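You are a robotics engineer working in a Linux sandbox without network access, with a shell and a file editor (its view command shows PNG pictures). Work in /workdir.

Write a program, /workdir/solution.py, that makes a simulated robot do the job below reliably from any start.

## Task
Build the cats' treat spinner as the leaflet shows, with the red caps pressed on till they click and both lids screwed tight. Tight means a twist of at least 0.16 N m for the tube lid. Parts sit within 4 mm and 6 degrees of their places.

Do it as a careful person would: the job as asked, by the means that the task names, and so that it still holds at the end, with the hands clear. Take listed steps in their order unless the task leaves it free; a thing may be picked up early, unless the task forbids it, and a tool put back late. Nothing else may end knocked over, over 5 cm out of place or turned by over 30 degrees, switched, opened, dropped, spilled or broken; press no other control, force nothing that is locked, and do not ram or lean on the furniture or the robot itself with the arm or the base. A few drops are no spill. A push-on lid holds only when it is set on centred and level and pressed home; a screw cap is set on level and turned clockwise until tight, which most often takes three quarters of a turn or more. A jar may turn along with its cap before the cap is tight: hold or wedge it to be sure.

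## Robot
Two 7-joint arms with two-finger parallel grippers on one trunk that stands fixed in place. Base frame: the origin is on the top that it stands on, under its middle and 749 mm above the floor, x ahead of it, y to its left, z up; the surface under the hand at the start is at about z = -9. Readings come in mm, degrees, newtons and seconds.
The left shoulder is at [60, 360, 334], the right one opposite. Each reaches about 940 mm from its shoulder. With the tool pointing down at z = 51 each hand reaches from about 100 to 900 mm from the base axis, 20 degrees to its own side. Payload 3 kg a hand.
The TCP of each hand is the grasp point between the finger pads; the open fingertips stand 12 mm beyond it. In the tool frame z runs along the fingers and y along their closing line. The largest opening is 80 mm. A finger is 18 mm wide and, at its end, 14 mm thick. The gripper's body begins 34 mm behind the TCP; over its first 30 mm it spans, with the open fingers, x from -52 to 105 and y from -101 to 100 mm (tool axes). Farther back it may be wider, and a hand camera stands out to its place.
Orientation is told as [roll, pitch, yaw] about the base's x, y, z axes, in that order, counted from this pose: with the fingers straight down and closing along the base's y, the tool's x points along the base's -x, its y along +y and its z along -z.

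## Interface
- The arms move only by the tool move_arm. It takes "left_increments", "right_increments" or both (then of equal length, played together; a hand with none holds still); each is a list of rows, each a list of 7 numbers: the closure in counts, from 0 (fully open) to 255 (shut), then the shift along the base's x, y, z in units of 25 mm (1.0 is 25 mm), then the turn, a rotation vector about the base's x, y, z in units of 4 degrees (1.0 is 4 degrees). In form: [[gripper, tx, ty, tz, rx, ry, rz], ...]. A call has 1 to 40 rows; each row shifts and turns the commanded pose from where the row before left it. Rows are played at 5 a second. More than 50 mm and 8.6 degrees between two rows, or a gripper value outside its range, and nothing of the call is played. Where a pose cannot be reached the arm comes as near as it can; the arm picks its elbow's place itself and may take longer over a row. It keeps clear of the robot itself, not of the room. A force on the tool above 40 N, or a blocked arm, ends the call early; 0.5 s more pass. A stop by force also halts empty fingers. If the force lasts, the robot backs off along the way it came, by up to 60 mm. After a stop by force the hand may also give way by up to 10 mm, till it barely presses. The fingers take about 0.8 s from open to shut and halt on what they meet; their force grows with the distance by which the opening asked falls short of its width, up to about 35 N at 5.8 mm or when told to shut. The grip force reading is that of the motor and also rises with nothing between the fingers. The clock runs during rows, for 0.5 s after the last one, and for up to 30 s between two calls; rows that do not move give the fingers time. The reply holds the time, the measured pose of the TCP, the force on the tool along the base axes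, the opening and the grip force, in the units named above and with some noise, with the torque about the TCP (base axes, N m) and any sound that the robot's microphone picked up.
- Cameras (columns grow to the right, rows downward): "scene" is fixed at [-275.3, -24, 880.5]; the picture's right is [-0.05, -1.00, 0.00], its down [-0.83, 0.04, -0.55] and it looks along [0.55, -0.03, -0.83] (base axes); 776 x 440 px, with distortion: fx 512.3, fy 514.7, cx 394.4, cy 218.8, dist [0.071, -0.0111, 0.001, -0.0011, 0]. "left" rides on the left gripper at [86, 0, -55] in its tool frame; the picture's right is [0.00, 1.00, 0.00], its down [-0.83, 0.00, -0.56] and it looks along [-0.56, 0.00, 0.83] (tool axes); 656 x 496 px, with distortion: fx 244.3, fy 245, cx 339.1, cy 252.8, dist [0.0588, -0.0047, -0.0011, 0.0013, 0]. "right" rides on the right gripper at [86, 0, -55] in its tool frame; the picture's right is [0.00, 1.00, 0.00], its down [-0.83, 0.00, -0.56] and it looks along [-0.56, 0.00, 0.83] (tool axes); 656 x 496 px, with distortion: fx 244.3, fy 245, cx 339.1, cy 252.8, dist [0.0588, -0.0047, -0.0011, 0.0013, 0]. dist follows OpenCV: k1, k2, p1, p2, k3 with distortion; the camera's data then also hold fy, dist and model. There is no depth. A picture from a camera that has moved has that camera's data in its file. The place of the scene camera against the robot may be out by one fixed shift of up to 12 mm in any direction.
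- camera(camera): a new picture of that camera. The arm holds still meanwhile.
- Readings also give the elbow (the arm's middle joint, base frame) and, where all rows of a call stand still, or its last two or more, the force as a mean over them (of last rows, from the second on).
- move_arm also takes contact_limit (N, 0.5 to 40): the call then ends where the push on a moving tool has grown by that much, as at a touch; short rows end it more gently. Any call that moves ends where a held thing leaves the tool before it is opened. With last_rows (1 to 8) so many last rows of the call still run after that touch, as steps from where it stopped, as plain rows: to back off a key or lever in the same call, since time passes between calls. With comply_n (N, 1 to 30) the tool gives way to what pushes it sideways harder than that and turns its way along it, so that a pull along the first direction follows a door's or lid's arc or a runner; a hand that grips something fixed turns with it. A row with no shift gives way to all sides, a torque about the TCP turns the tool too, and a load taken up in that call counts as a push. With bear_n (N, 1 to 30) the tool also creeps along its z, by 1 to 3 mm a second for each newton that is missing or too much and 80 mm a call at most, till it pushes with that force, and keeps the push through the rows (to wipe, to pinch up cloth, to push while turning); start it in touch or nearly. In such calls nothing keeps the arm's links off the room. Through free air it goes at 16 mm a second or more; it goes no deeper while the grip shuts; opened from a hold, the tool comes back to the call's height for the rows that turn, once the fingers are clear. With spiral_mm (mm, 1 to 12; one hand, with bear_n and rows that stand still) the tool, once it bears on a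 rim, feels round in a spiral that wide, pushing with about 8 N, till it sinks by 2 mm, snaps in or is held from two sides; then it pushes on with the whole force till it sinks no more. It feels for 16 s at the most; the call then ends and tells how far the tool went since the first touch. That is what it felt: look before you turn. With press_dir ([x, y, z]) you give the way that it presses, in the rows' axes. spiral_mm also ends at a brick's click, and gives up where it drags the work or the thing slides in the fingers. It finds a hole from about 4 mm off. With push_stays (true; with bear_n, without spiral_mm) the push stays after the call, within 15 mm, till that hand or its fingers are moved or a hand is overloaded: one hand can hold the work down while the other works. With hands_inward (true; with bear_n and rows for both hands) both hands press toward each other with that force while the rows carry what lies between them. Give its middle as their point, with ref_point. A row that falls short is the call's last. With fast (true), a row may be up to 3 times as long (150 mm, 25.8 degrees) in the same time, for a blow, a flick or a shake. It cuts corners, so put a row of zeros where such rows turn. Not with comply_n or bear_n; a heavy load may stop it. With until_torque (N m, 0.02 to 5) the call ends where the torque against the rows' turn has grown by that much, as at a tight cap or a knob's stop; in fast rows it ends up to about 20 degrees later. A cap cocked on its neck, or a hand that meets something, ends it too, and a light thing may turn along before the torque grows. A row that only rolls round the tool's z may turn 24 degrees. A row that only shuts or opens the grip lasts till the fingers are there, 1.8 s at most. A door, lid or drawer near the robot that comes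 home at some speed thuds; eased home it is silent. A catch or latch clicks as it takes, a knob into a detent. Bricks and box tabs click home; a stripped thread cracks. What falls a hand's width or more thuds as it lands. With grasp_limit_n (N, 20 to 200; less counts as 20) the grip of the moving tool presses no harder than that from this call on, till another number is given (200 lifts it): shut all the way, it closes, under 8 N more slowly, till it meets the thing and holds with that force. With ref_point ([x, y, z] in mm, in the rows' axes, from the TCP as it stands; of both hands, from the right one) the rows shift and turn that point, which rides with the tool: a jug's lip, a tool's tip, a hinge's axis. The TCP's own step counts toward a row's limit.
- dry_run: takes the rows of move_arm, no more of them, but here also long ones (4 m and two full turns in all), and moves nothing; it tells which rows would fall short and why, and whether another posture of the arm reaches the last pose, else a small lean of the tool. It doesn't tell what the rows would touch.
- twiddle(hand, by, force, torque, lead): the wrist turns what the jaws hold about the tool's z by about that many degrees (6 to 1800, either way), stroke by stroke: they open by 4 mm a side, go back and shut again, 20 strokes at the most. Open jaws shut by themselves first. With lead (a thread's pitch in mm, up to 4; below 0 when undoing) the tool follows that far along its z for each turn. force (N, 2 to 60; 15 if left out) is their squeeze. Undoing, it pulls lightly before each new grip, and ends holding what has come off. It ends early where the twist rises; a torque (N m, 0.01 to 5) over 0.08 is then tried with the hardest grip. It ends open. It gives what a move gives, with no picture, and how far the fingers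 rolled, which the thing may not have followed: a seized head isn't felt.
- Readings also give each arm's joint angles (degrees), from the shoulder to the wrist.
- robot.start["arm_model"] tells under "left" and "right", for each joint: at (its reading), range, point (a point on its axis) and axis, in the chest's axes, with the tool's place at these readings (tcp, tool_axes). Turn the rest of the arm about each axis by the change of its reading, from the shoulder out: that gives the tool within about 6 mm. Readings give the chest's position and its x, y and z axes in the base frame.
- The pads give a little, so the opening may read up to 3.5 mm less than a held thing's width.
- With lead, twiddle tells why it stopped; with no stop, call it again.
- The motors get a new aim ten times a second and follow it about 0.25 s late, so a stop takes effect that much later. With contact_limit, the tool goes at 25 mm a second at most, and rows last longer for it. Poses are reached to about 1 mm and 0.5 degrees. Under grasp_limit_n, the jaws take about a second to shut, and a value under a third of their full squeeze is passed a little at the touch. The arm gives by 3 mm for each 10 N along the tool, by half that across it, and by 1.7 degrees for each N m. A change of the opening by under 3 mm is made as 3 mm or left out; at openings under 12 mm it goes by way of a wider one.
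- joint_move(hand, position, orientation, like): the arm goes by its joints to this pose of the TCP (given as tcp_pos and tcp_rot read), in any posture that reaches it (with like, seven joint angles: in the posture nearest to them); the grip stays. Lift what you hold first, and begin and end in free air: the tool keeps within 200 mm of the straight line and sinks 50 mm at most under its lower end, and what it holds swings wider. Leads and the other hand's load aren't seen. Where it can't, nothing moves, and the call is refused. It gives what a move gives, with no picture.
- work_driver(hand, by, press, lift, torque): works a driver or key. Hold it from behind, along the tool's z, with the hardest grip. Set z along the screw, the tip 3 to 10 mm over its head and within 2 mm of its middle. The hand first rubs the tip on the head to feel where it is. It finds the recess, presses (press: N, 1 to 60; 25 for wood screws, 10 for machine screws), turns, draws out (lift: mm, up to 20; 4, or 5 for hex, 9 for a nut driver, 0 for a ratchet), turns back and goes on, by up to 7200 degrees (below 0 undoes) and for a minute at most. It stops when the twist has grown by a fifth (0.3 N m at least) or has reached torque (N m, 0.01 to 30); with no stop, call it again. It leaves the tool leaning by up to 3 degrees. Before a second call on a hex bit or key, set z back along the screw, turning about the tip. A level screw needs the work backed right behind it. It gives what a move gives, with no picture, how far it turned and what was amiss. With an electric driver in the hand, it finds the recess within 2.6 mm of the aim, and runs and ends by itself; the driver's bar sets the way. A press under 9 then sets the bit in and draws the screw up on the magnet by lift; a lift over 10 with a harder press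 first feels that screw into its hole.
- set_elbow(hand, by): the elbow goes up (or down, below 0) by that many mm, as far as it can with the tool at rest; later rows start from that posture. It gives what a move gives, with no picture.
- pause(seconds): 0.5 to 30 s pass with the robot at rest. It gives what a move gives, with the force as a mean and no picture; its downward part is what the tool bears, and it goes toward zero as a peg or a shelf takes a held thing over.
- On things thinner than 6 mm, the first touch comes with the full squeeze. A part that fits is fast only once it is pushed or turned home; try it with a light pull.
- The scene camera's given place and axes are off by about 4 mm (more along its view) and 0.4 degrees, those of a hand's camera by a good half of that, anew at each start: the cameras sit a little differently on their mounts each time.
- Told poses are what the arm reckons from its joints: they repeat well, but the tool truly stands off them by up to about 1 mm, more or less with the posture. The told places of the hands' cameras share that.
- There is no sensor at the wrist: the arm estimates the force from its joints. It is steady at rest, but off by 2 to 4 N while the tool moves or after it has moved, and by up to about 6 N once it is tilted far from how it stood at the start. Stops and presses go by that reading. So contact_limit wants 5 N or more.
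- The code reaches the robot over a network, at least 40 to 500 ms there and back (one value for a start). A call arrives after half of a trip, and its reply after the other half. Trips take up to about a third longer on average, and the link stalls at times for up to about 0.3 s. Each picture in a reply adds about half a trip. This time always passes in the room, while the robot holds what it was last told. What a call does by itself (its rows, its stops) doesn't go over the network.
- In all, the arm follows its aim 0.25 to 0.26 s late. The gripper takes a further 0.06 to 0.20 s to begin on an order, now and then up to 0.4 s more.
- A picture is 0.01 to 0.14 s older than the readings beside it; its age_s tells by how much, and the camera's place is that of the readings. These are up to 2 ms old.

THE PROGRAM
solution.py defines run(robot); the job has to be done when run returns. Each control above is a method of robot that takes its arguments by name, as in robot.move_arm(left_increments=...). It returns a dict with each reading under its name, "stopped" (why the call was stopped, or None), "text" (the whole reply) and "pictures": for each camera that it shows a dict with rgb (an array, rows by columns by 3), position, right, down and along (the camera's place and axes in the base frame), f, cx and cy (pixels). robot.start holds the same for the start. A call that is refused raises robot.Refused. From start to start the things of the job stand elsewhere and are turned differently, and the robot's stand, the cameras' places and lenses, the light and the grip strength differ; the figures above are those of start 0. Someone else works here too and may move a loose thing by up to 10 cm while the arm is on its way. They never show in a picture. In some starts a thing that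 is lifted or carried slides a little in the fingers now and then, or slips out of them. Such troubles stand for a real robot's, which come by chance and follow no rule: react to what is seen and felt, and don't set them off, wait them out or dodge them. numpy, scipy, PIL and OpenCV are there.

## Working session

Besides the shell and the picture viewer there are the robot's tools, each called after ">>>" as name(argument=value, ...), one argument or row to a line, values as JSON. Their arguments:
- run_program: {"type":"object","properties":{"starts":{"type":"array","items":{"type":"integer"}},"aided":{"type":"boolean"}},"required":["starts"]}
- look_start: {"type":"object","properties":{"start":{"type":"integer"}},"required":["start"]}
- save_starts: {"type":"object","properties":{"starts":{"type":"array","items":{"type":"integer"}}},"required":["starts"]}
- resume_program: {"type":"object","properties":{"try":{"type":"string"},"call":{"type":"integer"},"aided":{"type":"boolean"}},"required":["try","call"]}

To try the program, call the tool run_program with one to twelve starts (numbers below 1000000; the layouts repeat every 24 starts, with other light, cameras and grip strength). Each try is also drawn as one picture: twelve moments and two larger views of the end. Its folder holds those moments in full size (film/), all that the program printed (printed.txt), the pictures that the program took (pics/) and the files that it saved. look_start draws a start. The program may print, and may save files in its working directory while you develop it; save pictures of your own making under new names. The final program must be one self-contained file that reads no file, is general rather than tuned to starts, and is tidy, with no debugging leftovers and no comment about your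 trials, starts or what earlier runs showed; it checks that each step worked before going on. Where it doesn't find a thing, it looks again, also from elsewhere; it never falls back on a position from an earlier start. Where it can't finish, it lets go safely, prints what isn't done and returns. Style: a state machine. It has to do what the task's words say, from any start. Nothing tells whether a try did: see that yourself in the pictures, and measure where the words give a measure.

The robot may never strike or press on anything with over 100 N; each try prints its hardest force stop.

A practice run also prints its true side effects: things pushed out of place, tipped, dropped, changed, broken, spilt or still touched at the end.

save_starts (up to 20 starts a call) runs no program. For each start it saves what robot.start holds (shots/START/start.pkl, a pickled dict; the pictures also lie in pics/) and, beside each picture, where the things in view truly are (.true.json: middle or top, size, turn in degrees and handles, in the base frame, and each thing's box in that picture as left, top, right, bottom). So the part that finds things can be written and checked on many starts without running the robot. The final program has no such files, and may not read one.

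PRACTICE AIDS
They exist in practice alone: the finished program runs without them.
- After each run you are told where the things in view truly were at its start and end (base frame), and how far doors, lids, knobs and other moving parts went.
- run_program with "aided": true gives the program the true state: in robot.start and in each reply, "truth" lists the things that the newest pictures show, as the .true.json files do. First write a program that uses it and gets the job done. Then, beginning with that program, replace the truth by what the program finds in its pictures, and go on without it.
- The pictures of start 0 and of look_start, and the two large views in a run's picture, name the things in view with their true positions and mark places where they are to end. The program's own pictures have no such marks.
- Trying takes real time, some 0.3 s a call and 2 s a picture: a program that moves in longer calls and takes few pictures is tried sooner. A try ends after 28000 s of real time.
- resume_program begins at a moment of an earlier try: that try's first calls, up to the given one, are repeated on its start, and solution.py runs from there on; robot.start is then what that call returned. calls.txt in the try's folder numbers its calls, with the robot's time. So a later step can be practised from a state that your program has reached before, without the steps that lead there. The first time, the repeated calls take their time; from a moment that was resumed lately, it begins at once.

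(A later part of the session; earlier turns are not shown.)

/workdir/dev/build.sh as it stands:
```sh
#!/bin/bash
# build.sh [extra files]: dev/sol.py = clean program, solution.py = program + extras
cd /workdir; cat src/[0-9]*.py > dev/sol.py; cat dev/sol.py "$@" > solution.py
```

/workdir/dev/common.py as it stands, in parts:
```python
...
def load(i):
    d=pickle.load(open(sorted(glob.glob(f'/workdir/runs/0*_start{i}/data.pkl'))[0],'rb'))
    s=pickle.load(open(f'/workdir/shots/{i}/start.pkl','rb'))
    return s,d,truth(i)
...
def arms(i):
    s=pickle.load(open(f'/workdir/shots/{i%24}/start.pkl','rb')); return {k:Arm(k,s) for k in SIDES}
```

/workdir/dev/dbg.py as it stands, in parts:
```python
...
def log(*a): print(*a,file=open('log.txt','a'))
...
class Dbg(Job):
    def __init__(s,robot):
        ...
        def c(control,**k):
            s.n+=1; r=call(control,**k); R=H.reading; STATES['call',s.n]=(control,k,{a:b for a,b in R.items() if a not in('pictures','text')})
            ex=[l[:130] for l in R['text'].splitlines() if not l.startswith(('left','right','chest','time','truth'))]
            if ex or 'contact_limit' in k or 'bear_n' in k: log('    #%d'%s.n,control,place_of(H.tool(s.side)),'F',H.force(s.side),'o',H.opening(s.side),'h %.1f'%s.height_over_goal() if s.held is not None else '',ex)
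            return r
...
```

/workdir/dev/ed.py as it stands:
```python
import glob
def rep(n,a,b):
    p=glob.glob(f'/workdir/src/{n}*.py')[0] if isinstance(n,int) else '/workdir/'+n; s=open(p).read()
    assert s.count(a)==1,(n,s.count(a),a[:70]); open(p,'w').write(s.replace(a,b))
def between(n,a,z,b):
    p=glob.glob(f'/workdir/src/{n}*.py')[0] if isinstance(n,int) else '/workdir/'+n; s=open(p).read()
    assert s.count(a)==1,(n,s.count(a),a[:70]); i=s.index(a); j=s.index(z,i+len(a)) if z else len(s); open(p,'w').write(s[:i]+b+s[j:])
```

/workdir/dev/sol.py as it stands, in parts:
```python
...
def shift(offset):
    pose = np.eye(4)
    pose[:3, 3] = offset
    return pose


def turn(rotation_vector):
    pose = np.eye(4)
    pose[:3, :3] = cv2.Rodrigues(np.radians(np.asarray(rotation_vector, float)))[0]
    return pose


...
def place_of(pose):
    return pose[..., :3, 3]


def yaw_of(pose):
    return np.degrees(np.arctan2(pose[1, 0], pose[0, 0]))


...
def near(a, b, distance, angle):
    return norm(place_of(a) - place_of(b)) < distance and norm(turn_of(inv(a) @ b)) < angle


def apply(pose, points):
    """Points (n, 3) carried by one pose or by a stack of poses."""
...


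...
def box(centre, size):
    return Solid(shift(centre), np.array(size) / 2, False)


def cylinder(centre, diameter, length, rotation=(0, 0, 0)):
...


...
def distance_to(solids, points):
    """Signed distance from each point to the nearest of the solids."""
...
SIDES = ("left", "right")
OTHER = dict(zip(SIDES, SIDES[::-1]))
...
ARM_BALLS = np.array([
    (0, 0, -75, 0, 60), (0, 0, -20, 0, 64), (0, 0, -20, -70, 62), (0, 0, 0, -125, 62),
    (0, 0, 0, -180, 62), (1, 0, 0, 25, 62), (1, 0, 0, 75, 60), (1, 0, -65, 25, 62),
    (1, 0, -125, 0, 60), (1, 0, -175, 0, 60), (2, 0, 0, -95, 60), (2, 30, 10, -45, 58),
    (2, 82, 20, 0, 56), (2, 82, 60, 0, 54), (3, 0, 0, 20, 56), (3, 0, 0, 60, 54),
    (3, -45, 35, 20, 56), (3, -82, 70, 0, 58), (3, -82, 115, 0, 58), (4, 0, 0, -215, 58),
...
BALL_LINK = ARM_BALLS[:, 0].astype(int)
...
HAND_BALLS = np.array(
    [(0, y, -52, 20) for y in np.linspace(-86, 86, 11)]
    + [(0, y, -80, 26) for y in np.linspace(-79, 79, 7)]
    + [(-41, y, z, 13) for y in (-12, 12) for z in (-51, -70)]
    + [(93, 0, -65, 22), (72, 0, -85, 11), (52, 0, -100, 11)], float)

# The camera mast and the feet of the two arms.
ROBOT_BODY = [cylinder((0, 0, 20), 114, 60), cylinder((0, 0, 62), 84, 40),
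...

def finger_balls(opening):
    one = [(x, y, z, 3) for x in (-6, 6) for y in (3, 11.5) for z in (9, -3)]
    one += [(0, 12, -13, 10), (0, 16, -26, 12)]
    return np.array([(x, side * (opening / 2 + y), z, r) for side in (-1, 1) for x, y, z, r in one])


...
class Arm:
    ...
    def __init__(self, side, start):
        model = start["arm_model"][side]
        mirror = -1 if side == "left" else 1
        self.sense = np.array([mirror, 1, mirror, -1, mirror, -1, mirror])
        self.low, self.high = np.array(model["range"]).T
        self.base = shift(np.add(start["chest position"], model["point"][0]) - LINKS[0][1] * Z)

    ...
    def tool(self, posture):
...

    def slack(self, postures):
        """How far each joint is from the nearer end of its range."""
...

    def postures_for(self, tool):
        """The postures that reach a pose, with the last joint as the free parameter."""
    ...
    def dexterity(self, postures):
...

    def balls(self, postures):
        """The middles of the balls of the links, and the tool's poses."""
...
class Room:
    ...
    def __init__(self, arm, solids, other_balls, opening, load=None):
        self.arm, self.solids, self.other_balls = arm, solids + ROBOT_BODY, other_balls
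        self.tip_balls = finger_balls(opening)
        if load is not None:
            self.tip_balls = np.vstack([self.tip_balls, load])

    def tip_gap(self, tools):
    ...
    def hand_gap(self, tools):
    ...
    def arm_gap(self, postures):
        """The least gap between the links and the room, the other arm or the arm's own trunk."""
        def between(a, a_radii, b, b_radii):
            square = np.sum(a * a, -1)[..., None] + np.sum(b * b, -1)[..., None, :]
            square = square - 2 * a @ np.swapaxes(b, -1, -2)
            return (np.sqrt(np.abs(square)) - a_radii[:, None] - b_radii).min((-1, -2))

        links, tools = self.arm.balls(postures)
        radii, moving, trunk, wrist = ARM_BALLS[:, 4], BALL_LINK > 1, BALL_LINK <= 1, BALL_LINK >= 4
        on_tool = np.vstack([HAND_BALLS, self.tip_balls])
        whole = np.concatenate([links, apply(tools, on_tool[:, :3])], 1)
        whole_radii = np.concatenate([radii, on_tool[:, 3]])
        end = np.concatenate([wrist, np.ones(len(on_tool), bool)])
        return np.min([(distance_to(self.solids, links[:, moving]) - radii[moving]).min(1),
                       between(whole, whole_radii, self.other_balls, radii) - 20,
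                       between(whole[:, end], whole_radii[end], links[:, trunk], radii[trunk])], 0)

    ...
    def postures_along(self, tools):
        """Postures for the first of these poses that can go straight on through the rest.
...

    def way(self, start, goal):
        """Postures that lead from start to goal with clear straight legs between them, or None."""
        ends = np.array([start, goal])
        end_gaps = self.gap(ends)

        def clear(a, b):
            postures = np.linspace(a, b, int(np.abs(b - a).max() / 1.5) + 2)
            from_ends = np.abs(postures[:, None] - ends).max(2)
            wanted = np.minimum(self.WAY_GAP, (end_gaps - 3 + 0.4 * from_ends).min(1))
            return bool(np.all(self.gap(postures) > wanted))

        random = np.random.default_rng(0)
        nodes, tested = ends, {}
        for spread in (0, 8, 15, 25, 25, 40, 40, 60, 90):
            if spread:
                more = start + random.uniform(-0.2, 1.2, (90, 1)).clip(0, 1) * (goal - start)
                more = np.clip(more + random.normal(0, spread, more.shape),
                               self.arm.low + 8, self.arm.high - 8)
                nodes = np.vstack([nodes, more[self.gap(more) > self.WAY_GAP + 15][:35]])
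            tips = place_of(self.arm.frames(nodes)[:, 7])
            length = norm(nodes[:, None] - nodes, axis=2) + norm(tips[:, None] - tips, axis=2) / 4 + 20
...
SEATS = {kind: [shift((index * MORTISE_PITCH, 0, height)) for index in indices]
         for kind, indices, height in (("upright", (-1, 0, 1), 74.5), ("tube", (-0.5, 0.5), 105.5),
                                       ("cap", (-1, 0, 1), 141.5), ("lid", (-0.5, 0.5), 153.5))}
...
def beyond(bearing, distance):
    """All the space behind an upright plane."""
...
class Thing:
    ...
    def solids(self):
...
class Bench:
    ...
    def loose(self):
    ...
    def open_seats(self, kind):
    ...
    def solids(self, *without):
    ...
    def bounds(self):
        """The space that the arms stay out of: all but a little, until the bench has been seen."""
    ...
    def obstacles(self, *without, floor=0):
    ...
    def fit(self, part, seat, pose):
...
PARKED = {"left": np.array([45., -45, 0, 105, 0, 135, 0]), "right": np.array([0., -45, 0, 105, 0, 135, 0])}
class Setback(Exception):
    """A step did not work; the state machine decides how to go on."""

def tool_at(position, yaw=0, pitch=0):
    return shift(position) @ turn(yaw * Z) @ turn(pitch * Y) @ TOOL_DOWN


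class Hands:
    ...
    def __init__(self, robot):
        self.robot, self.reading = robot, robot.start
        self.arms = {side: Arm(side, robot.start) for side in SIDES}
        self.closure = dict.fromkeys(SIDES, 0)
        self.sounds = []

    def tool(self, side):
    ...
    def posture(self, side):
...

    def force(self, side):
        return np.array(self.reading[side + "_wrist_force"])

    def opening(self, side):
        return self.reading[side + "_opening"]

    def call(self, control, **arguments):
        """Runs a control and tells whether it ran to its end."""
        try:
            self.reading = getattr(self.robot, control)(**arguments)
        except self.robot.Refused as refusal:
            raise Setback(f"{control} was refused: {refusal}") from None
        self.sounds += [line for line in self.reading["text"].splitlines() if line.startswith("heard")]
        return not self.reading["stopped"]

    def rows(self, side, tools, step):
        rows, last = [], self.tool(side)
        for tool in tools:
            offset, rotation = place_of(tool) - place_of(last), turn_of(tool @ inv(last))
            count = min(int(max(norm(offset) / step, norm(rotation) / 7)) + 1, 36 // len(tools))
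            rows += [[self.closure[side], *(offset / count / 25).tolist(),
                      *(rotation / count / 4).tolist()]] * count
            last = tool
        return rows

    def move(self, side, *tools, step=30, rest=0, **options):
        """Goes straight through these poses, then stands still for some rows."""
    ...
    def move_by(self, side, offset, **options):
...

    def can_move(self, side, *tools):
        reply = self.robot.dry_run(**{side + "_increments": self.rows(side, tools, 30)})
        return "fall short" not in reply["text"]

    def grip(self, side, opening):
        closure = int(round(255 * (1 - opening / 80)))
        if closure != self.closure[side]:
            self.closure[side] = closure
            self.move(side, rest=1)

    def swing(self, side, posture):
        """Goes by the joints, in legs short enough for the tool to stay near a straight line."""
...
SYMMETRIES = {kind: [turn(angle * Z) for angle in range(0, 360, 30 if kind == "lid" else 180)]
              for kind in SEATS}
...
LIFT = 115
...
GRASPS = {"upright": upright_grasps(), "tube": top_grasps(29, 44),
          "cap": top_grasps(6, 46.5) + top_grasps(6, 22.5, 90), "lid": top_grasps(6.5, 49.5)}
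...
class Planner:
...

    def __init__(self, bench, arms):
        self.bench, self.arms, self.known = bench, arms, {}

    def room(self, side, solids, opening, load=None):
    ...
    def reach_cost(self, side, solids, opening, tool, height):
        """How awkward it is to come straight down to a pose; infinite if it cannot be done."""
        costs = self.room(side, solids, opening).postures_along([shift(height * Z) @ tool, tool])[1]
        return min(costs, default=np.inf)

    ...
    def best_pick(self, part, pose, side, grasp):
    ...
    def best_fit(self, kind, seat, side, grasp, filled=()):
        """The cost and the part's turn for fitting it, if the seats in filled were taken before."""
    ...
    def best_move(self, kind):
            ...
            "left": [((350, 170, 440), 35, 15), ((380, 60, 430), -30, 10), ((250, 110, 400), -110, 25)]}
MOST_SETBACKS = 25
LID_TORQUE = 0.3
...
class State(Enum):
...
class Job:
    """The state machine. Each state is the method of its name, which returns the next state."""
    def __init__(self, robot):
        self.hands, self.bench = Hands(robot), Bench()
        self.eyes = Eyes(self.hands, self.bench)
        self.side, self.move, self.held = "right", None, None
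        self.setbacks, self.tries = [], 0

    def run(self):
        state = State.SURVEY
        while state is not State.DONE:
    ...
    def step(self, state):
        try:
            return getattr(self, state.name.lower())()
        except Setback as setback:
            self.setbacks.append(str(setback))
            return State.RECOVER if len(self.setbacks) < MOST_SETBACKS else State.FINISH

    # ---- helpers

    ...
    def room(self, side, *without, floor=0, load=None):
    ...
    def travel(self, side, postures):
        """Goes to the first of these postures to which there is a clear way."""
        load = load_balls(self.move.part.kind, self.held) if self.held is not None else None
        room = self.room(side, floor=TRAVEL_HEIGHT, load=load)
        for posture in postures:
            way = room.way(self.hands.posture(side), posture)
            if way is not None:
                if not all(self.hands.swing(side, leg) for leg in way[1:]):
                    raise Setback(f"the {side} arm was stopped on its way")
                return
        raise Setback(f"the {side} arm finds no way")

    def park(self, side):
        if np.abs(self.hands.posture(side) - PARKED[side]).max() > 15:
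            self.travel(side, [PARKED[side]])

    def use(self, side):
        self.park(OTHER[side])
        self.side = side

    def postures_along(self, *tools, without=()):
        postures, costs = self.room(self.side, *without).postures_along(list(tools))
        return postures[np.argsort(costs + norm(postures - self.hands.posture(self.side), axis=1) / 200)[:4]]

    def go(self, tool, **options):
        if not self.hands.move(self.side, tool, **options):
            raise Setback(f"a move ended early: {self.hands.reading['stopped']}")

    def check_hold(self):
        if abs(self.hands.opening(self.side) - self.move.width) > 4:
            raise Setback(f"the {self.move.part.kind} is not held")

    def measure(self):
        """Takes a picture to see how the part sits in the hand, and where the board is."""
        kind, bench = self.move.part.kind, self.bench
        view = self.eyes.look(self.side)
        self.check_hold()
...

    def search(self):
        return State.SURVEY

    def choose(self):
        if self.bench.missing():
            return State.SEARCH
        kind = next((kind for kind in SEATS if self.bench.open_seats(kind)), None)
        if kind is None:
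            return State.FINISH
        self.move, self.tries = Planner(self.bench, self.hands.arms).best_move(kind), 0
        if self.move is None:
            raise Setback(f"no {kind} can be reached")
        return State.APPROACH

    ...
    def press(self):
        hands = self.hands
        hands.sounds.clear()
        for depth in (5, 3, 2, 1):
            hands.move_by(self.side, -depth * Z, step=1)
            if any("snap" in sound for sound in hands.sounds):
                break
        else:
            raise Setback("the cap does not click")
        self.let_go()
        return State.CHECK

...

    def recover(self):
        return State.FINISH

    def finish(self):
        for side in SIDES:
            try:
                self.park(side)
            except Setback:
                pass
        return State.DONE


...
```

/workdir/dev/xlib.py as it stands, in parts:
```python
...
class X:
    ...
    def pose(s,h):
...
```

```bash
cd /workdir/dev
python - <<'E'
from ed import *
between(30,'# The camera mast and the feet','def finger_balls','''
def foot(side, margin=0):
    y = 360 if side == "left" else -360
    return [cylinder((55, y, 70), 160 + 2 * margin, 140 + 2 * margin),
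            box((-15, y, 65), np.add((165, 185, 130), margin))]


MAST = [cylinder((0, 0, 20), 114, 60), cylinder((0, 0, 62), 84, 40), box((-28, 0, 90), (190, 58, 26)),
        cylinder((-85, 0, 95), 76, 40), cylinder((-92, 0, 590), 42, 1000, (0, -10, 0))]
ROBOT_BODY = MAST + foot("left") + foot("right")

# The robot itself keeps its two arms about this far apart.
ARMS_APART = 36


''')
rep(30,"        self.arm, self.solids, self.other_balls = arm, solids + ROBOT_BODY, other_balls\n",
"        self.arm, self.other_balls = arm, other_balls\n        self.solids = solids + MAST + foot(arm.side) + foot(OTHER[arm.side], ARMS_APART - 8)\n")
rep(30,"radii) - 20,","radii) - ARMS_APART,")
rep(30,"        mirror = -1 if side","        self.side = side\n        mirror = -1 if side")
rep(30,"    def way(self, start, goal):","    def way(self, start, goal, random):")
rep(30,"        random = np.random.default_rng(0)\n","")
rep(60,'''def tool_at(''','''class OutOfReach(Setback):
    """The robot cannot or will not go where it was sent."""


def tool_at(''')
rep(60,'raise Setback(f"{control} was refused','raise OutOfReach(f"{control} was refused')
between(60,'        self.sounds += [','\n    def rows','        return not self.reading["stopped"]\n')
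rep(60,"        self.sounds = []\n","")
between(60,'    def can_move','    def grip','')
between(60,'    def force','    def opening','')
rep(60,'    def call(self','''    def heard(self, sound):
        return sound in self.reading.get("heard", "")

    def fell_short(self):
        return "out of reach" in self.reading["text"]

    def call(self''')
rep(70,'''    def __init__(self, bench, arms):
        self.bench, self.arms, self.known = bench, arms, {}''','''    def __init__(self, bench, arms, failures=()):
        self.bench, self.arms, self.failures, self.known = bench, arms, failures, {}''')
rep(70,"        return min(costs, default=np.inf)","""        failed = sum(weight for weight, hand, aim in self.failures if hand == side and near(tool, aim, 25, 12))
        return min(costs, default=np.inf) + failed""")
rep(80,"        self.setbacks, self.tries = [], 0\n","        self.setbacks, self.tries = [], 0\n        self.aim, self.failures = None, []\n        self.random = np.random.default_rng(0)\n")
rep(80,"            self.setbacks.append(str(setback))\n","""            self.setbacks.append(str(setback))
            if self.aim is not None:
                self.failures.append((20 if isinstance(setback, OutOfReach) else 1, self.side, self.aim))
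""")
between(80,'        for posture in postures:\n            way','    def park','''        for posture in list(postures) * 2:
            way = room.way(self.hands.posture(side), posture, self.random)
            if way is None:
                continue
            try:
                if not all(self.hands.swing(side, leg) for leg in way[1:]):
                    raise Setback(f"the {side} arm was stopped on its way")
                return
            except OutOfReach:
                room.WAY_GAP += 8
        raise OutOfReach(f"the {side} arm finds no way")

''')
rep(80,"        postures, costs = self.room(self.side, *without)","        self.aim = tools[-1]\n        postures, costs = self.room(self.side, *without)")
rep(80,'''reading['stopped']}")

    def check_hold(self):
        if abs(self.hands.opening(self.side) - self.move.width) > 4:
''','''reading['stopped']}")
        if self.hands.fell_short() and not near(self.tool(), tool, 4, 3):
            raise OutOfReach("a move fell short")

    def holds(self):
        return self.held is not None and abs(self.hands.opening(self.side) - self.move.width) < 6

    def check_hold(self):
        if not self.holds():
''')
rep(80,"Planner(self.bench, self.hands.arms)","Planner(self.bench, self.hands.arms, self.failures)")
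rep(80,"        hands.sounds.clear()\n","")
rep(80,'any("snap" in sound for sound in hands.sounds)','hands.heard("snap")')
rep(80,'''    def search(self):
''','''    def search(self):
        for part in self.bench.loose():
            part.pose = None
''')
between(80,'    def recover(self):','    def finish','''    def recover(self):
        if self.holds() or self.setbacks.count("not everything was found") > 0:
            return State.FINISH
        self.held = None
        if self.hands.opening(self.side) > 5:
            self.hands.grip(self.side, min(self.hands.opening(self.side) + 6, 80))
        self.hands.move_by(self.side, np.clip(250 - place_of(self.tool())[2], 10, 130) * Z, step=15)
        return State.SEARCH

''')
rep(80,"MOST_SETBACKS = 25","MOST_SETBACKS = 6")
rep('dev/dbg.py',"H.force(s.side)","np.array(R[s.side+'_wrist_force'])")
rep('dev/dbg.py',"s.n+=1; r=call(control,**k); R=H.reading;","""s.n+=1
            try: r=call(control,**k)
            except Setback as e: log('    #%d REFUSED'%s.n,k,[H.posture(x) for x in SIDES],e); raise
            R=H.reading;""")
rep('dev/dbg.py',"not l.startswith(('left','right','chest','time','truth'))","not l.startswith(('left_','right_','chest','time','truth')) and 'allow' not in l")
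E
./build.sh dev/dbg.py; ls bench*.pkl | wc -l; export OMP_NUM_THREADS=1; (python t10.py 0 1 2 3 4 5 6 7 8 9 10 11 > o1.txt; python t11.py 0 1 2 3 4 5 6 7 8 9 10 11 >p1.txt) & (python t10.py 12 13 14 15 16 17 18 19 20 21 22 23 > o2.txt;  python t11.py 12 13 14 15 16 17 18 19 20 21 22 23 > p2.txt); wait; cat p1.txt p2.txt
```

```text
24
0 uR0:1.5/55 uR1:1.6/55 upright NONE t3
1 uR2:1.0/55 uR1:1.0/55 uR0:5.7/65 tR1:0.8/0 tR0:1.8/0 cL1:0.3/0 cR2:0.7/0 cR0:0.8/0 lL1:0.3/0 lR0:0.6/0 t14
2 uR2:1.6/45 uR1:2.7/45 uR0:3.5/45 tL0:1.1/0 tR1:2.3/0 cL0:0.8/0 cR2:1.2/0 cR1:2.7/0 lL0:1.0/0 lR1:1.6/0 t14
3 uR2:1.2/55 uR1:3.8/55 uL>:4.6/90 uR0:0.9/55 tL0:0.7/0 tR1:1.4/0 cR0:1.0/0 cL1:1.3/0 cL2:1.6/0 lR0:0.9/0 lL1:1.1/0 t19
4 uR2:1.2/55 uR1:1.9/55 uR>:6.7/110 uR0:0.9/55 tL0:2.1/15 tR1:3.8/15 cL1:0.7/0 cR0:4.6/30 cR2:6.5/15 lL1:0.7/0 lR0:1.7/0 t21
5 uR0:1.2/55 uR1:1.1/55 uR2:1.7/45 tR1:1.7/0 tR0:4.3/15 cL1:1.0/0 cR2:1.0/0 cL0:1.5/0 lL0:0.4/0 lR1:2.1/15 t14
6 uL2:1.3/45 uR1:1.6/55 uR>:5.7/90 uR0:1.3/55 tL0:0.8/0 tR1:2.1/0 cL0:0.4/0 cR2:1.6/0 cap NONE t15
7 uR0:1.7/55 uR1:1.5/45 uR>:4.4/90 uR2:1.0/55 tR1:3.1/15 tR>:5.2/0 tL0:2.1/0 cL2:0.5/0 cL1:0.8/0 cL0:4.6/15 lL1:0.3/0 lR0:5.4/30 t25
8 uR2:1.4/55 uR1:1.4/55 uR>:5.8/70 uR0:1.5/55 tL0:0.7/0 tR1:2.0/0 cL0:1.0/0 cR2:1.1/0 cL1:2.5/15 lL0:1.2/0 lL1:1.4/0 t19
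9 uL0:2.2/55 uL1:1.4/55 uL>:10.5/70 uR2:1.0/55 tL1:0.5/0 tube NONE t15
10 uR0:2.1/55 uR1:2.7/55 uL>:8.4/90 uR2:1.0/55 tL1:0.6/0 tR0:7.3/15 cL2:1.3/0 cR>:6.9/25 cL1:0.8/0 cR>:8.8/0 cL0:6.8/30 lL1:1.1/0 lR0:5.5/30 t46
11 uR0:1.0/55 uL1:5.9/65 uR>:6.3/90 uR2:3.2/45 tL1:0.4/0 tR0:1.2/0 cR2:0.3/0 cR1:0.9/0 cL0:1.2/0 lL1:0.7/0 lR0:1.0/0 t19
12 uR0:1.1/55 uR1:1.1/55 uR2:2.5/55 tR1:1.6/0 tL0:5.6/30 cL1:0.3/0 cL2:0.4/0 cL0:0.6/0 lR1:2.6/0 lL0:3.2/15 t12
13 uL0:1.1/45 uL1:1.9/45 uL2:2.5/55 tR1:0.7/0 tR0:1.0/0 cL2:0.3/0 cL1:0.6/0 cR0:1.0/0 lL1:0.3/0 lR0:3.7/15 t14
14 uR2:3.0/55 uR1:3.3/55 uR>:5.5/90 uR0:3.1/55 tL0:0.5/0 tL1:3.0/15 cL0:0.6/0 cL1:1.8/0 cR>:5.5/15 cL2:0.5/0 lR1:2.6/0 lR0:3.2/0 t40
15 uL2:1.3/55 uR1:1.1/55 uR0:3.9/65 tL0:0.3/0 tube NONE t5
16 uL0:2.8/45 uL1:3.1/55 uR>:4.0/90 uL2:1.3/55 tL0:0.2/0 tL1:3.3/15 cR1:1.0/0 cR0:1.2/0 cL2:2.1/0 lL0:0.2/0 lR1:2.5/0 t24
17 uR2:1.4/55 uR1:1.4/55 uR0:2.4/55 tR1:1.9/0 tL0:2.5/15 cL1:0.3/0 cL2:0.5/0 cL0:0.6/0 lR1:0.8/0 lR0:1.5/0 t15
18 uL2:2.0/55 uL1:1.5/45 uR0:1.1/55 tL0:0.7/0 tR>:5.8/0 tL1:4.3/15 cL0:0.3/0 cL1:0.9/0 cR>:6.9/0 cL2:5.5/30 lL0:0.4/0 lR>:4.8/0 lL1:2.7/15 t62
19 uR0:1.1/55 uR1:1.0/55 uR2:1.4/45 tR1:1.5/0 tL0:2.7/15 cL1:0.6/0 cR2:1.0/0 cL0:3.9/15 lR1:1.3/0 lL0:2.0/0 t13
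20 uL2:1.1/55 uR1:1.2/55 uR>:3.9/90 uR0:1.3/45 tL0:1.6/0 tR1:5.5/15 cL1:0.5/0 cL0:0.6/0 cL2:1.9/0 lR0:2.3/15 lid NONE t18
21 uL0:1.1/55 uL1:1.1/55 uR2:1.9/65 tL1:0.4/0 tR0:4.5/15 cL2:0.3/0 cL1:0.5/0 cL0:1.7/0 lL1:0.4/0 lR0:3.8/15 t13
22 uL0:1.6/55 uR>:4.3/90 uL1:1.3/45 uL>:8.5/90 uR2:1.1/55 tL1:2.4/15 tR>:5.2/0 tL0:3.2/0 cR2:2.3/15 cR>:6.7/25 cL1:1.2/0 cR>:7.3/15 cL0:5.2/15 lL1:0.3/0 lL0:1.5/0 t49
23 uR2:1.2/55 uR1:1.1/55 uR0:1.9/55 tR0:1.1/0 tR1:1.5/0 cL2:0.5/0 cL1:0.6/0 cR0:1.1/0 lL1:0.5/0 lR0:2.4/0 t13
```

```bash
cd /workdir/dev && grep -h -E "MISSING|\([0-9.]+ -?[0-9][0-9]+\)|\([0-9][0-9]+\." o1.txt o2.txt | cut -c1-170; cat > t18.py <<'E'
from common import *
for i in map(int,sys.argv[1:]):
    B=pickle.load(open(f'bench{i}.pkl','rb')); A=arms(i)
    for n in range(18):
        kind=next((k for k in SEATS if B.open_seats(k)),None)
        if kind is None: break
        P=Planner(B,A); m=P.best_move(kind)
        if m is None:
            p=[p for p in B.loose() if p.kind==kind][0]; c=place_of(p.pose)
            print(i,kind,c,p.pose[:3,2 if kind=='upright' else 0],'wall',B.wall,distance_to(B.bounds(),c[None]),'leaf',distance_to(B.leaflet.solids(),c[None]),'other',distance_to(B.solids(p,B.leaflet),c[None]))
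            for side in SIDES:
                best=[]
                for g in GRASPS[kind]:
                    for sy in SYMMETRIES[kind]:
                        T=p.pose@sy@g.tool; R=P.room(side,B.obstacles(p),g.width+7); q=A[side].postures_for(T); Ts=np.array([T,shift(LIFT*Z)@T])
                        best.append((round(R.tip_gap(Ts).min()),round(R.hand_gap(Ts).min()),round(R.arm_gap(q).max()) if len(q) else -99))
                print('  ',side,sorted(best,key=lambda b:-min(b[0],b[1],b[2]-8))[:5])
            break
        if m.seat is None: m.part.pose=m.goal
        else: B.fit(m.part,m.seat,B.board.pose@SEATS[kind][m.seat]@m.goal)
E
python t18.py 0 6 9 15 20
```

```text
6 T 1.0 b(0.9 0) l(5.1 -1) u(0.8 0) u(1.5 0) u(0.4 0) t(0.7 55) t(0.4 1) c(1.6 0) c(1.1 -1) c(2.0 -1) l(0.1 1) l(1.3 -2) t 16
14 T 0.4 b(0.8 0) l(10.1 -1) u(1.6 0) u(1.4 0) u(1.3 0) t(1.1 0) t(1.1 0) c(0.9 0) c(0.8 1) c(1.2 0) l(1.6 0) l(1.8 0) t 15
17 T 0.3 b(1.2 0) l(2.2 -2) u(111.4 -17) u(2.4 0) u(0.8 0) t(1.9 0) t(1.8 0) c(0.2 0) c(1.1 -5) c(0.7 -8) l(2.1 -1) l(2.3 0) t 19
20 T 1.1 b(1.7 0) l(15.3 0) u(4.1 0) u(3.8 0) u(3.9 0) t(1.6 83) t(1.7 1) c(2.3 0) c(4.0 0) c(4.7 0) l(2.3 -3) l(545.2 -26) t 16
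21 T 0.2 b(0.6 0) l(14.4 -3) u(1.3 0) u(0.9 0) u(0.3 0) t(0.8 0) t(0.1 0) c(0.7 0) c(1.5 0) c(0.8 0) l(2.2 0) l(1.8 -2) t 17
0 upright [ 26.72 164.63  -1.84] [ 0.78  0.63 -0.  ] wall (39, np.int64(600)) [467.63] leaf [551.51] other [140.13]
   left [(3, 16, 49), (3, 16, 19), (3, 7, 29), (3, 7, 47), (1, 22, 28)]
   right [(3, 2, 22), (1, 13, 14), (1, 13, 6), (3, 2, 5), (1, 13, 4)]
6 cap [138.61 251.27   0.69] [ 0.5   0.86 -0.  ] wall (30, np.int64(685)) [431.33] leaf [565.62] other [301.85]
   left [(3, 2, 11), (2, 15, 43), (2, 14, 64), (3, -8, 18), (3, -25, 6)]
   right [(2, -3, 28), (2, -13, 15), (3, -26, -17), (3, -36, -18), (-14, -40, -8)]
9 tube [ 430.05 -468.65   37.35] [ 0.35  0.94 -0.  ] wall (14, np.int64(745)) [221.23] leaf [191.88] other [162.77]
   left [(64, 108, -99), (64, 108, -99), (64, 103, -99), (64, 103, -99), (64, 94, -99)]
   right [(65, 89, 126), (64, 108, 123), (64, 108, 123), (64, 103, 125), (64, 103, 121)]
15 tube [ 177.04 -492.4    43.43] [0.74 0.67 0.  ] wall (2, np.int64(730)) [346.2] leaf [355.19] other [235.3]
   left [(19, -34, -99), (19, -34, -99), (19, -33, -99), (19, -33, -99), (19, -33, -99)]
   right [(47, -2, 17), (47, -3, 19), (47, -3, 15), (47, -4, 17), (47, -5, 11)]
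20 lid [ 832.38 -845.63    0.38] [ 0.99 -0.13  0.  ] wall (11, np.int64(810)) [146.26] leaf [329.53] other [706.05]
   left [(3, 47, -99), (3, 47, -99), (3, 47, -99), (3, 45, -99), (3, 42, -99)]
   right [(3, 47, -99), (3, 47, -99), (3, 47, -99), (3, 45, -99), (3, 42, -99)]
```

```bash
cd /workdir && cat > dev/x3.py <<'E'
def run(robot):
    np.set_printoptions(precision=1,suppress=True,linewidth=190)
    J=Job(robot);H=J.hands;B=J.bench;B.table=-4
    B.bounds=lambda:[beyond(14,700)]
    for s in SIDES:
        x,_,z=place_of(H.tool(s)); H.move_by(s,(np.clip(430-x,-120,0),0,420-z))
    for s in SIDES: J.park(s); H.grip(s,50)
    c=(400,0,300)
    for pl,pr,ol,orr in((90,90,50,62),(60,60,46,34),(45,45,46,34)):
      P={}
      for s,yaw,rolls,p,o in(('left',-90,(0,180),pl,ol),('right',90,(90,-90),pr,orr)):
        H.grip(s,o); J.side=s
        o=[]
        for r in rolls:
            T=tool_at(c,yaw,-p)@turn(r*Z); q,cost=J.room(s).postures_along([T@shift(-90*Z),T])
            if len(q): o.append((cost[0],q,T))
        _,q,T=min(o,key=first); print(_); J.travel(s,q[:2]); P[s]=T
      H.move('left',P['left']); H.move('right',P['right']@shift(12*Z),step=3,contact_limit=8); R=H.reading
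      print(place_of(inv(P['right'])@H.tool('right')),[v for k,v in R.items() if 'reach' in k],R['stopped'])
      for s in SIDES: H.move(s,P[s]@shift(-90*Z))
      for s in SIDES: J.park(s)
E
dev/build.sh dev/x3.py
```

```text
(no output)
```

>>> run_program(
  starts=[1],
  aided=true,
)

```text
start 1: the program ran to its end; ended at 92 s after 33 calls; force stops 0; side effects: none; picture: runs/018_start1/film.png
truly, at the start (base frame, mm): spinner board middle [461.0, -145.0, 13.0], turned -69.0 degrees; slotted upright middle [180.0, 178.0, 4.0], turned -14.0 degrees; slotted upright middle [337.0, 115.0, 4.0], turned 4.0 degrees; slotted upright middle [261.0, -87.0, 4.0], turned 25.0 degrees; treat tube middle [413.0, -370.0, 44.0], turned -92.0 degrees; treat tube middle [482.0, -557.0, 44.0], turned 73.0 degrees; end cap middle [585.0, 181.0, 5.0], turned -65.0 degrees; end cap middle [393.0, 309.0, 5.0], turned 15.0 degrees; end cap middle [331.0, 311.0, 5.0], turned 119.0 degrees; tube lid middle [556.0, -411.0, 4.0], turned 28.0 degrees; tube lid middle [278.0, -278.0, 4.0], turned -171.0 degrees; leaflet middle [742.0, -372.0, 129.0], turned -72.0 degrees
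truly, at the end (base frame, mm): spinner board middle [461.0, -145.0, 13.0], turned -69.0 degrees; slotted upright middle [180.0, 178.0, 4.0], turned -14.0 degrees; slotted upright middle [337.0, 115.0, 4.0], turned 4.0 degrees; slotted upright middle [261.0, -87.0, 4.0], turned 25.0 degrees; treat tube middle [413.0, -370.0, 44.0], turned -92.0 degrees; treat tube middle [482.0, -557.0, 44.0], turned 73.0 degrees; end cap middle [585.0, 181.0, 5.0], turned -65.0 degrees; end cap middle [393.0, 309.0, 5.0], turned 15.0 degrees; end cap middle [331.0, 311.0, 5.0], turned 119.0 degrees; tube lid middle [556.0, -411.0, 4.0], turned 28.0 degrees; tube lid middle [278.0, -278.0, 4.0], turned -171.0 degrees
0.7219492604139073
solution.py:1303: UserWarning: Gimbal lock detected. Setting third angle to zero since it is not possible to uniquely determine all angles.
  if not all(self.hands.swing(side, leg) for leg in way[1:]):
0.7108439413322575
[ 0.4 -0.2 11.7] [] None
0.47404399632096056
0.46353510678662035
[ -0.6  -0.6 -20.8] [] stopped in row 27 (right hand): the force on the tool changed by as much as was asked (hand on the other arm); the commanded pose now lies on the row's line, as far along as the tool got
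0.3033705850404344
0.7411423084340795
[ -0.3   0.4 -16. ] [] stopped in row 27 (right hand): the force on the tool changed by as much as was asked (hand on the other arm); the commanded pose now lies on the row's line, as far along as the tool got
```

```bash
cd /workdir/dev && python - <<'E'
s=open('t18.py').read()
i=s.index("            for side in SIDES:");j=s.index("            break\n        if m.seat")
s=s[:i]+'''            print('  board',place_of(B.board.pose),yaw_of(B.board.pose),B.open_seats(kind))
            for side in SIDES:
                print('  ',side,'pick',np.array([P.best_pick(p,p.pose,side,g)[0] for g in GRASPS[kind]]).min(),'fit',np.array([P.best_fit(kind,B.open_seats(kind)[0],side,g)[0] for g in GRASPS[kind] if g.fits]))
                for g in GRASPS[kind]:
                    for sy in SYMMETRIES[kind]:
                        T=p.pose@sy@g.tool; R=P.room(side,B.obstacles(p),g.width+7); o=[]
                        if R.tip_gap(T)<.5 or R.hand_gap(T)<1.5 or i==9: continue
                        for h in (0,60,115):
                            U=shift(h*Z)@T;q=A[side].postures_for(U)
                            if len(q): k=R.arm_gap(q).argmax(); o.append((h,round(R.hand_gap(U)),round(R.arm_gap(q)[k]),round(A[side].dexterity(q)[k]*100),round(A[side].slack(q)[k].min())))
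                        if o and o[0][2]>8: print('      ',T[:3,2],o)
'''+s[j:]
open('t18.py','w').write(s)
E
python t18.py 0 6 9
```

```text
0 upright [ 26.72 164.63  -1.84] [ 0.78  0.63 -0.  ] wall (39, np.int64(600)) [467.63] leaf [551.51] other [140.13]
  board [ 242.68 -164.02   -9.76] 41.32620548329651 [2]
   left pick inf fit [0.62 1.21  inf  inf]
       [-0. -0. -1.] [(0, 16, 49, 15, 12), (60, 16, 45, 8, 10), (115, 36, 21, 9, 5)]
       [-0. -0. -1.] [(0, 16, 19, 16, 14), (60, 16, 42, 8, 10), (115, 36, 21, 9, 5)]
       [ 0.27  0.22 -0.94] [(0, 22, 28, 39, 6), (60, 27, 11, 30, 3)]
       [ 0.27  0.22 -0.94] [(0, 27, 43, 39, 6), (60, 27, 11, 30, 3)]
       [-0. -0. -1.] [(0, 7, 29, 12, 17), (60, 20, 49, 12, 15), (115, 52, 40, 18, 3)]
       [-0. -0. -1.] [(0, 7, 47, 29, 7), (60, 23, 50, 12, 15), (115, 52, 40, 18, 3)]
       [-0.27 -0.22 -0.94] [(0, 24, 52, 26, 9), (60, 28, 4, 9, 8), (115, 46, 14, 8, 4)]
       [-0.27 -0.22 -0.94] [(0, 22, 20, 23, 10), (60, 28, 4, 9, 8), (115, 44, 14, 8, 4)]
   right pick inf fit [0.17 0.77 0.55 1.35]
       [-0. -0. -1.] [(0, 2, 22, 49, 27), (60, 2, 2, 52, 25), (115, 16, 1, 50, 20)]
       [-0.27 -0.22 -0.94] [(0, 13, 14, 46, 33), (60, 13, -10, 44, 46), (115, 27, -15, 48, 46)]
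6 cap [138.61 251.27   0.69] [ 0.5   0.86 -0.  ] wall (30, np.int64(685)) [431.33] leaf [565.62] other [301.85]
  board [ 318.41 -141.31   -7.82] 123.63483129382118 [1]
   left pick inf fit [0.21 1.6  1.72 3.61 3.25]
       [-0. -0. -1.] [(0, 2, 11, 21, 5)]
       [-0.22  0.13 -0.97] [(0, 15, 43, 25, 3), (60, 15, 34, 17, 9)]
       [-0.37  0.21 -0.91] [(0, 14, 64, 34, 5), (60, 25, 42, 31, 3)]
   right pick inf fit [1.73 2.92 3.06 4.38 4.44]
9 tube [ 430.05 -468.65   37.35] [ 0.35  0.94 -0.  ] wall (14, np.int64(745)) [221.23] leaf [191.88] other [162.77]
  board [ 169.53 -147.47  -10.04] 24.478051043163187 [0]
   left pick inf fit [inf inf inf inf inf]
   right pick 0.40512484184168535 fit [inf inf inf inf inf]
```

```bash
cd /workdir/dev && cat > t19.py <<'E'
from common import *
def why(A,s,q,B):
    L,T=A[s].balls(q); L=L[0];T=T[0]
    P=np.vstack([L,apply(T,HAND_BALLS[:,:3])]); R=np.r_[ARM_BALLS[:,4],HAND_BALLS[:,3]]
    N=['L%d'%l for l in BALL_LINK]+['hand']*18+['plug']*4+['cam']*3; mv=np.array([n not in('L0','L1') for n in N]); end=np.array([n not in('L0','L1','L2','L3') for n in N])
    O=A[OTHER[s]].balls(PARKED[OTHER[s]])[0][0]; c=[]
    D=norm(P[:,None]-O,axis=2)-R[:,None]-ARM_BALLS[:,4]-36; i,j=np.unravel_index(D.argmin(),D.shape); c.append((D[i,j],N[i],'other%d'%j))
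    D=norm(P[:,None]-L[:10],axis=2)-R[:,None]-ARM_BALLS[:10,4]+1e3*~end[:,None]; i,j=np.unravel_index(D.argmin(),D.shape); c.append((D[i,j],N[i],'own%d'%j))
    for j,b in enumerate(MAST+foot(OTHER[s],28)): D=distance_to([b],P)-R+1e3*~mv; i=D.argmin(); c.append((D[i],N[i],'body%d'%j))
    return '%.0f %s %s'%min(c)
for i in range(24):
    B=pickle.load(open(f'bench{i}.pkl','rb')); A=arms(i); P=Planner(B,A); out=[]
    for kind in SEATS:
        n=len(SEATS[kind])
        c=[min(P.best_fit(kind,k,s,g)[0] for s in SIDES for g in GRASPS[kind][:1 if kind=='lid' else 9] if g.fits) for k in range(n)]; out+=c
        for k,p in enumerate([p for p in B.parts if p.kind==kind]): B.fit(p,k,B.board.pose@SEATS[kind][k])
    if max(out)>1.5: print(i,place_of(B.board.pose)[:2].round(),np.round(out,1))
    if i==9:
      for kind,h in(('tube',29),('cap',6),('lid',5)):
        for s in SIDES:
          for y in(0,180):
            o=[]
            for pit in(0,15,-15,30,-30):
              q=A[s].postures_for(B.board.pose@SEATS[kind][0]@tool_at((0,0,h),y,pit))
              o.append(why(A,s,q[P.room(s,[],50).arm_gap(q).argmax()],B) if len(q) else '-')
            print(kind,s,y,o)
E
python t19.py
```

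```text
0 [ 243. -164.] [0.6 0.4 0.2 1.  0.2 3.  0.2 0.2 0.7 0.1]
7 [ 266. -204.] [0.4 0.3 0.2 1.  0.2 3.  0.2 0.2 0.6 0.1]
9 [ 170. -147.] [1.6 0.5 0.2 4.9 0.3 inf 1.1 0.3 inf 0.3]
tube left 0 ['-1 L5 other6', '35 cam other6', '-44 L5 other6', '32 cam other6', '-64 L5 other6']
tube left 180 ['-1 L5 other6', '-44 L5 other6', '44 L5 other6', '-64 L5 other6', '61 hand body5']
tube right 0 ['30 L5 own0', '-', '55 L6 own3', '62 L5 own6', '-30 L5 own0']
tube right 180 ['30 L5 own6', '58 hand own3', '-', '-31 L5 own6', '62 L5 own6']
cap left 0 ['-32 L5 other6', '8 L6 other6', '-59 L5 other6', '9 cam other6', '-58 L5 other6']
cap left 180 ['-32 L5 other6', '-59 L5 other6', '8 L6 other6', '-58 L5 other6', '27 hand body5']
cap right 0 ['22 L5 own6', '-', '25 hand own3', '-', '-29 L5 own0']
cap right 180 ['27 L5 own6', '25 hand own3', '-', '-32 L5 own6', '-']
lid left 0 ['-1 L5 other6', '17 cam other6', '-40 L5 other6', '16 cam other6', '-61 L5 other6']
lid left 180 ['-1 L5 other6', '-40 L5 other6', '39 L6 other6', '-61 L5 other6', '62 plug other6']
lid right 0 ['42 L5 own6', '-', '57 L6 own2', '62 cam own6', '-18 L5 own0']
lid right 180 ['43 L5 own6', '59 hand own3', '-', '-18 L5 own0', '69 L5 own6']
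10 [ 127. -102.] [1.3 0.5 0.2 3.6 0.5 6.5 0.6 0.5 2.2 0.4]
18 [ 256. -225.] [0.5 0.5 1.4 0.3 3.7 0.2 0.7 5.3 0.2 2.8]
22 [ 257. -213.] [0.6 0.3 0.2 1.7 0.2 4.2 0.3 0.2 1.1 0.1]
```

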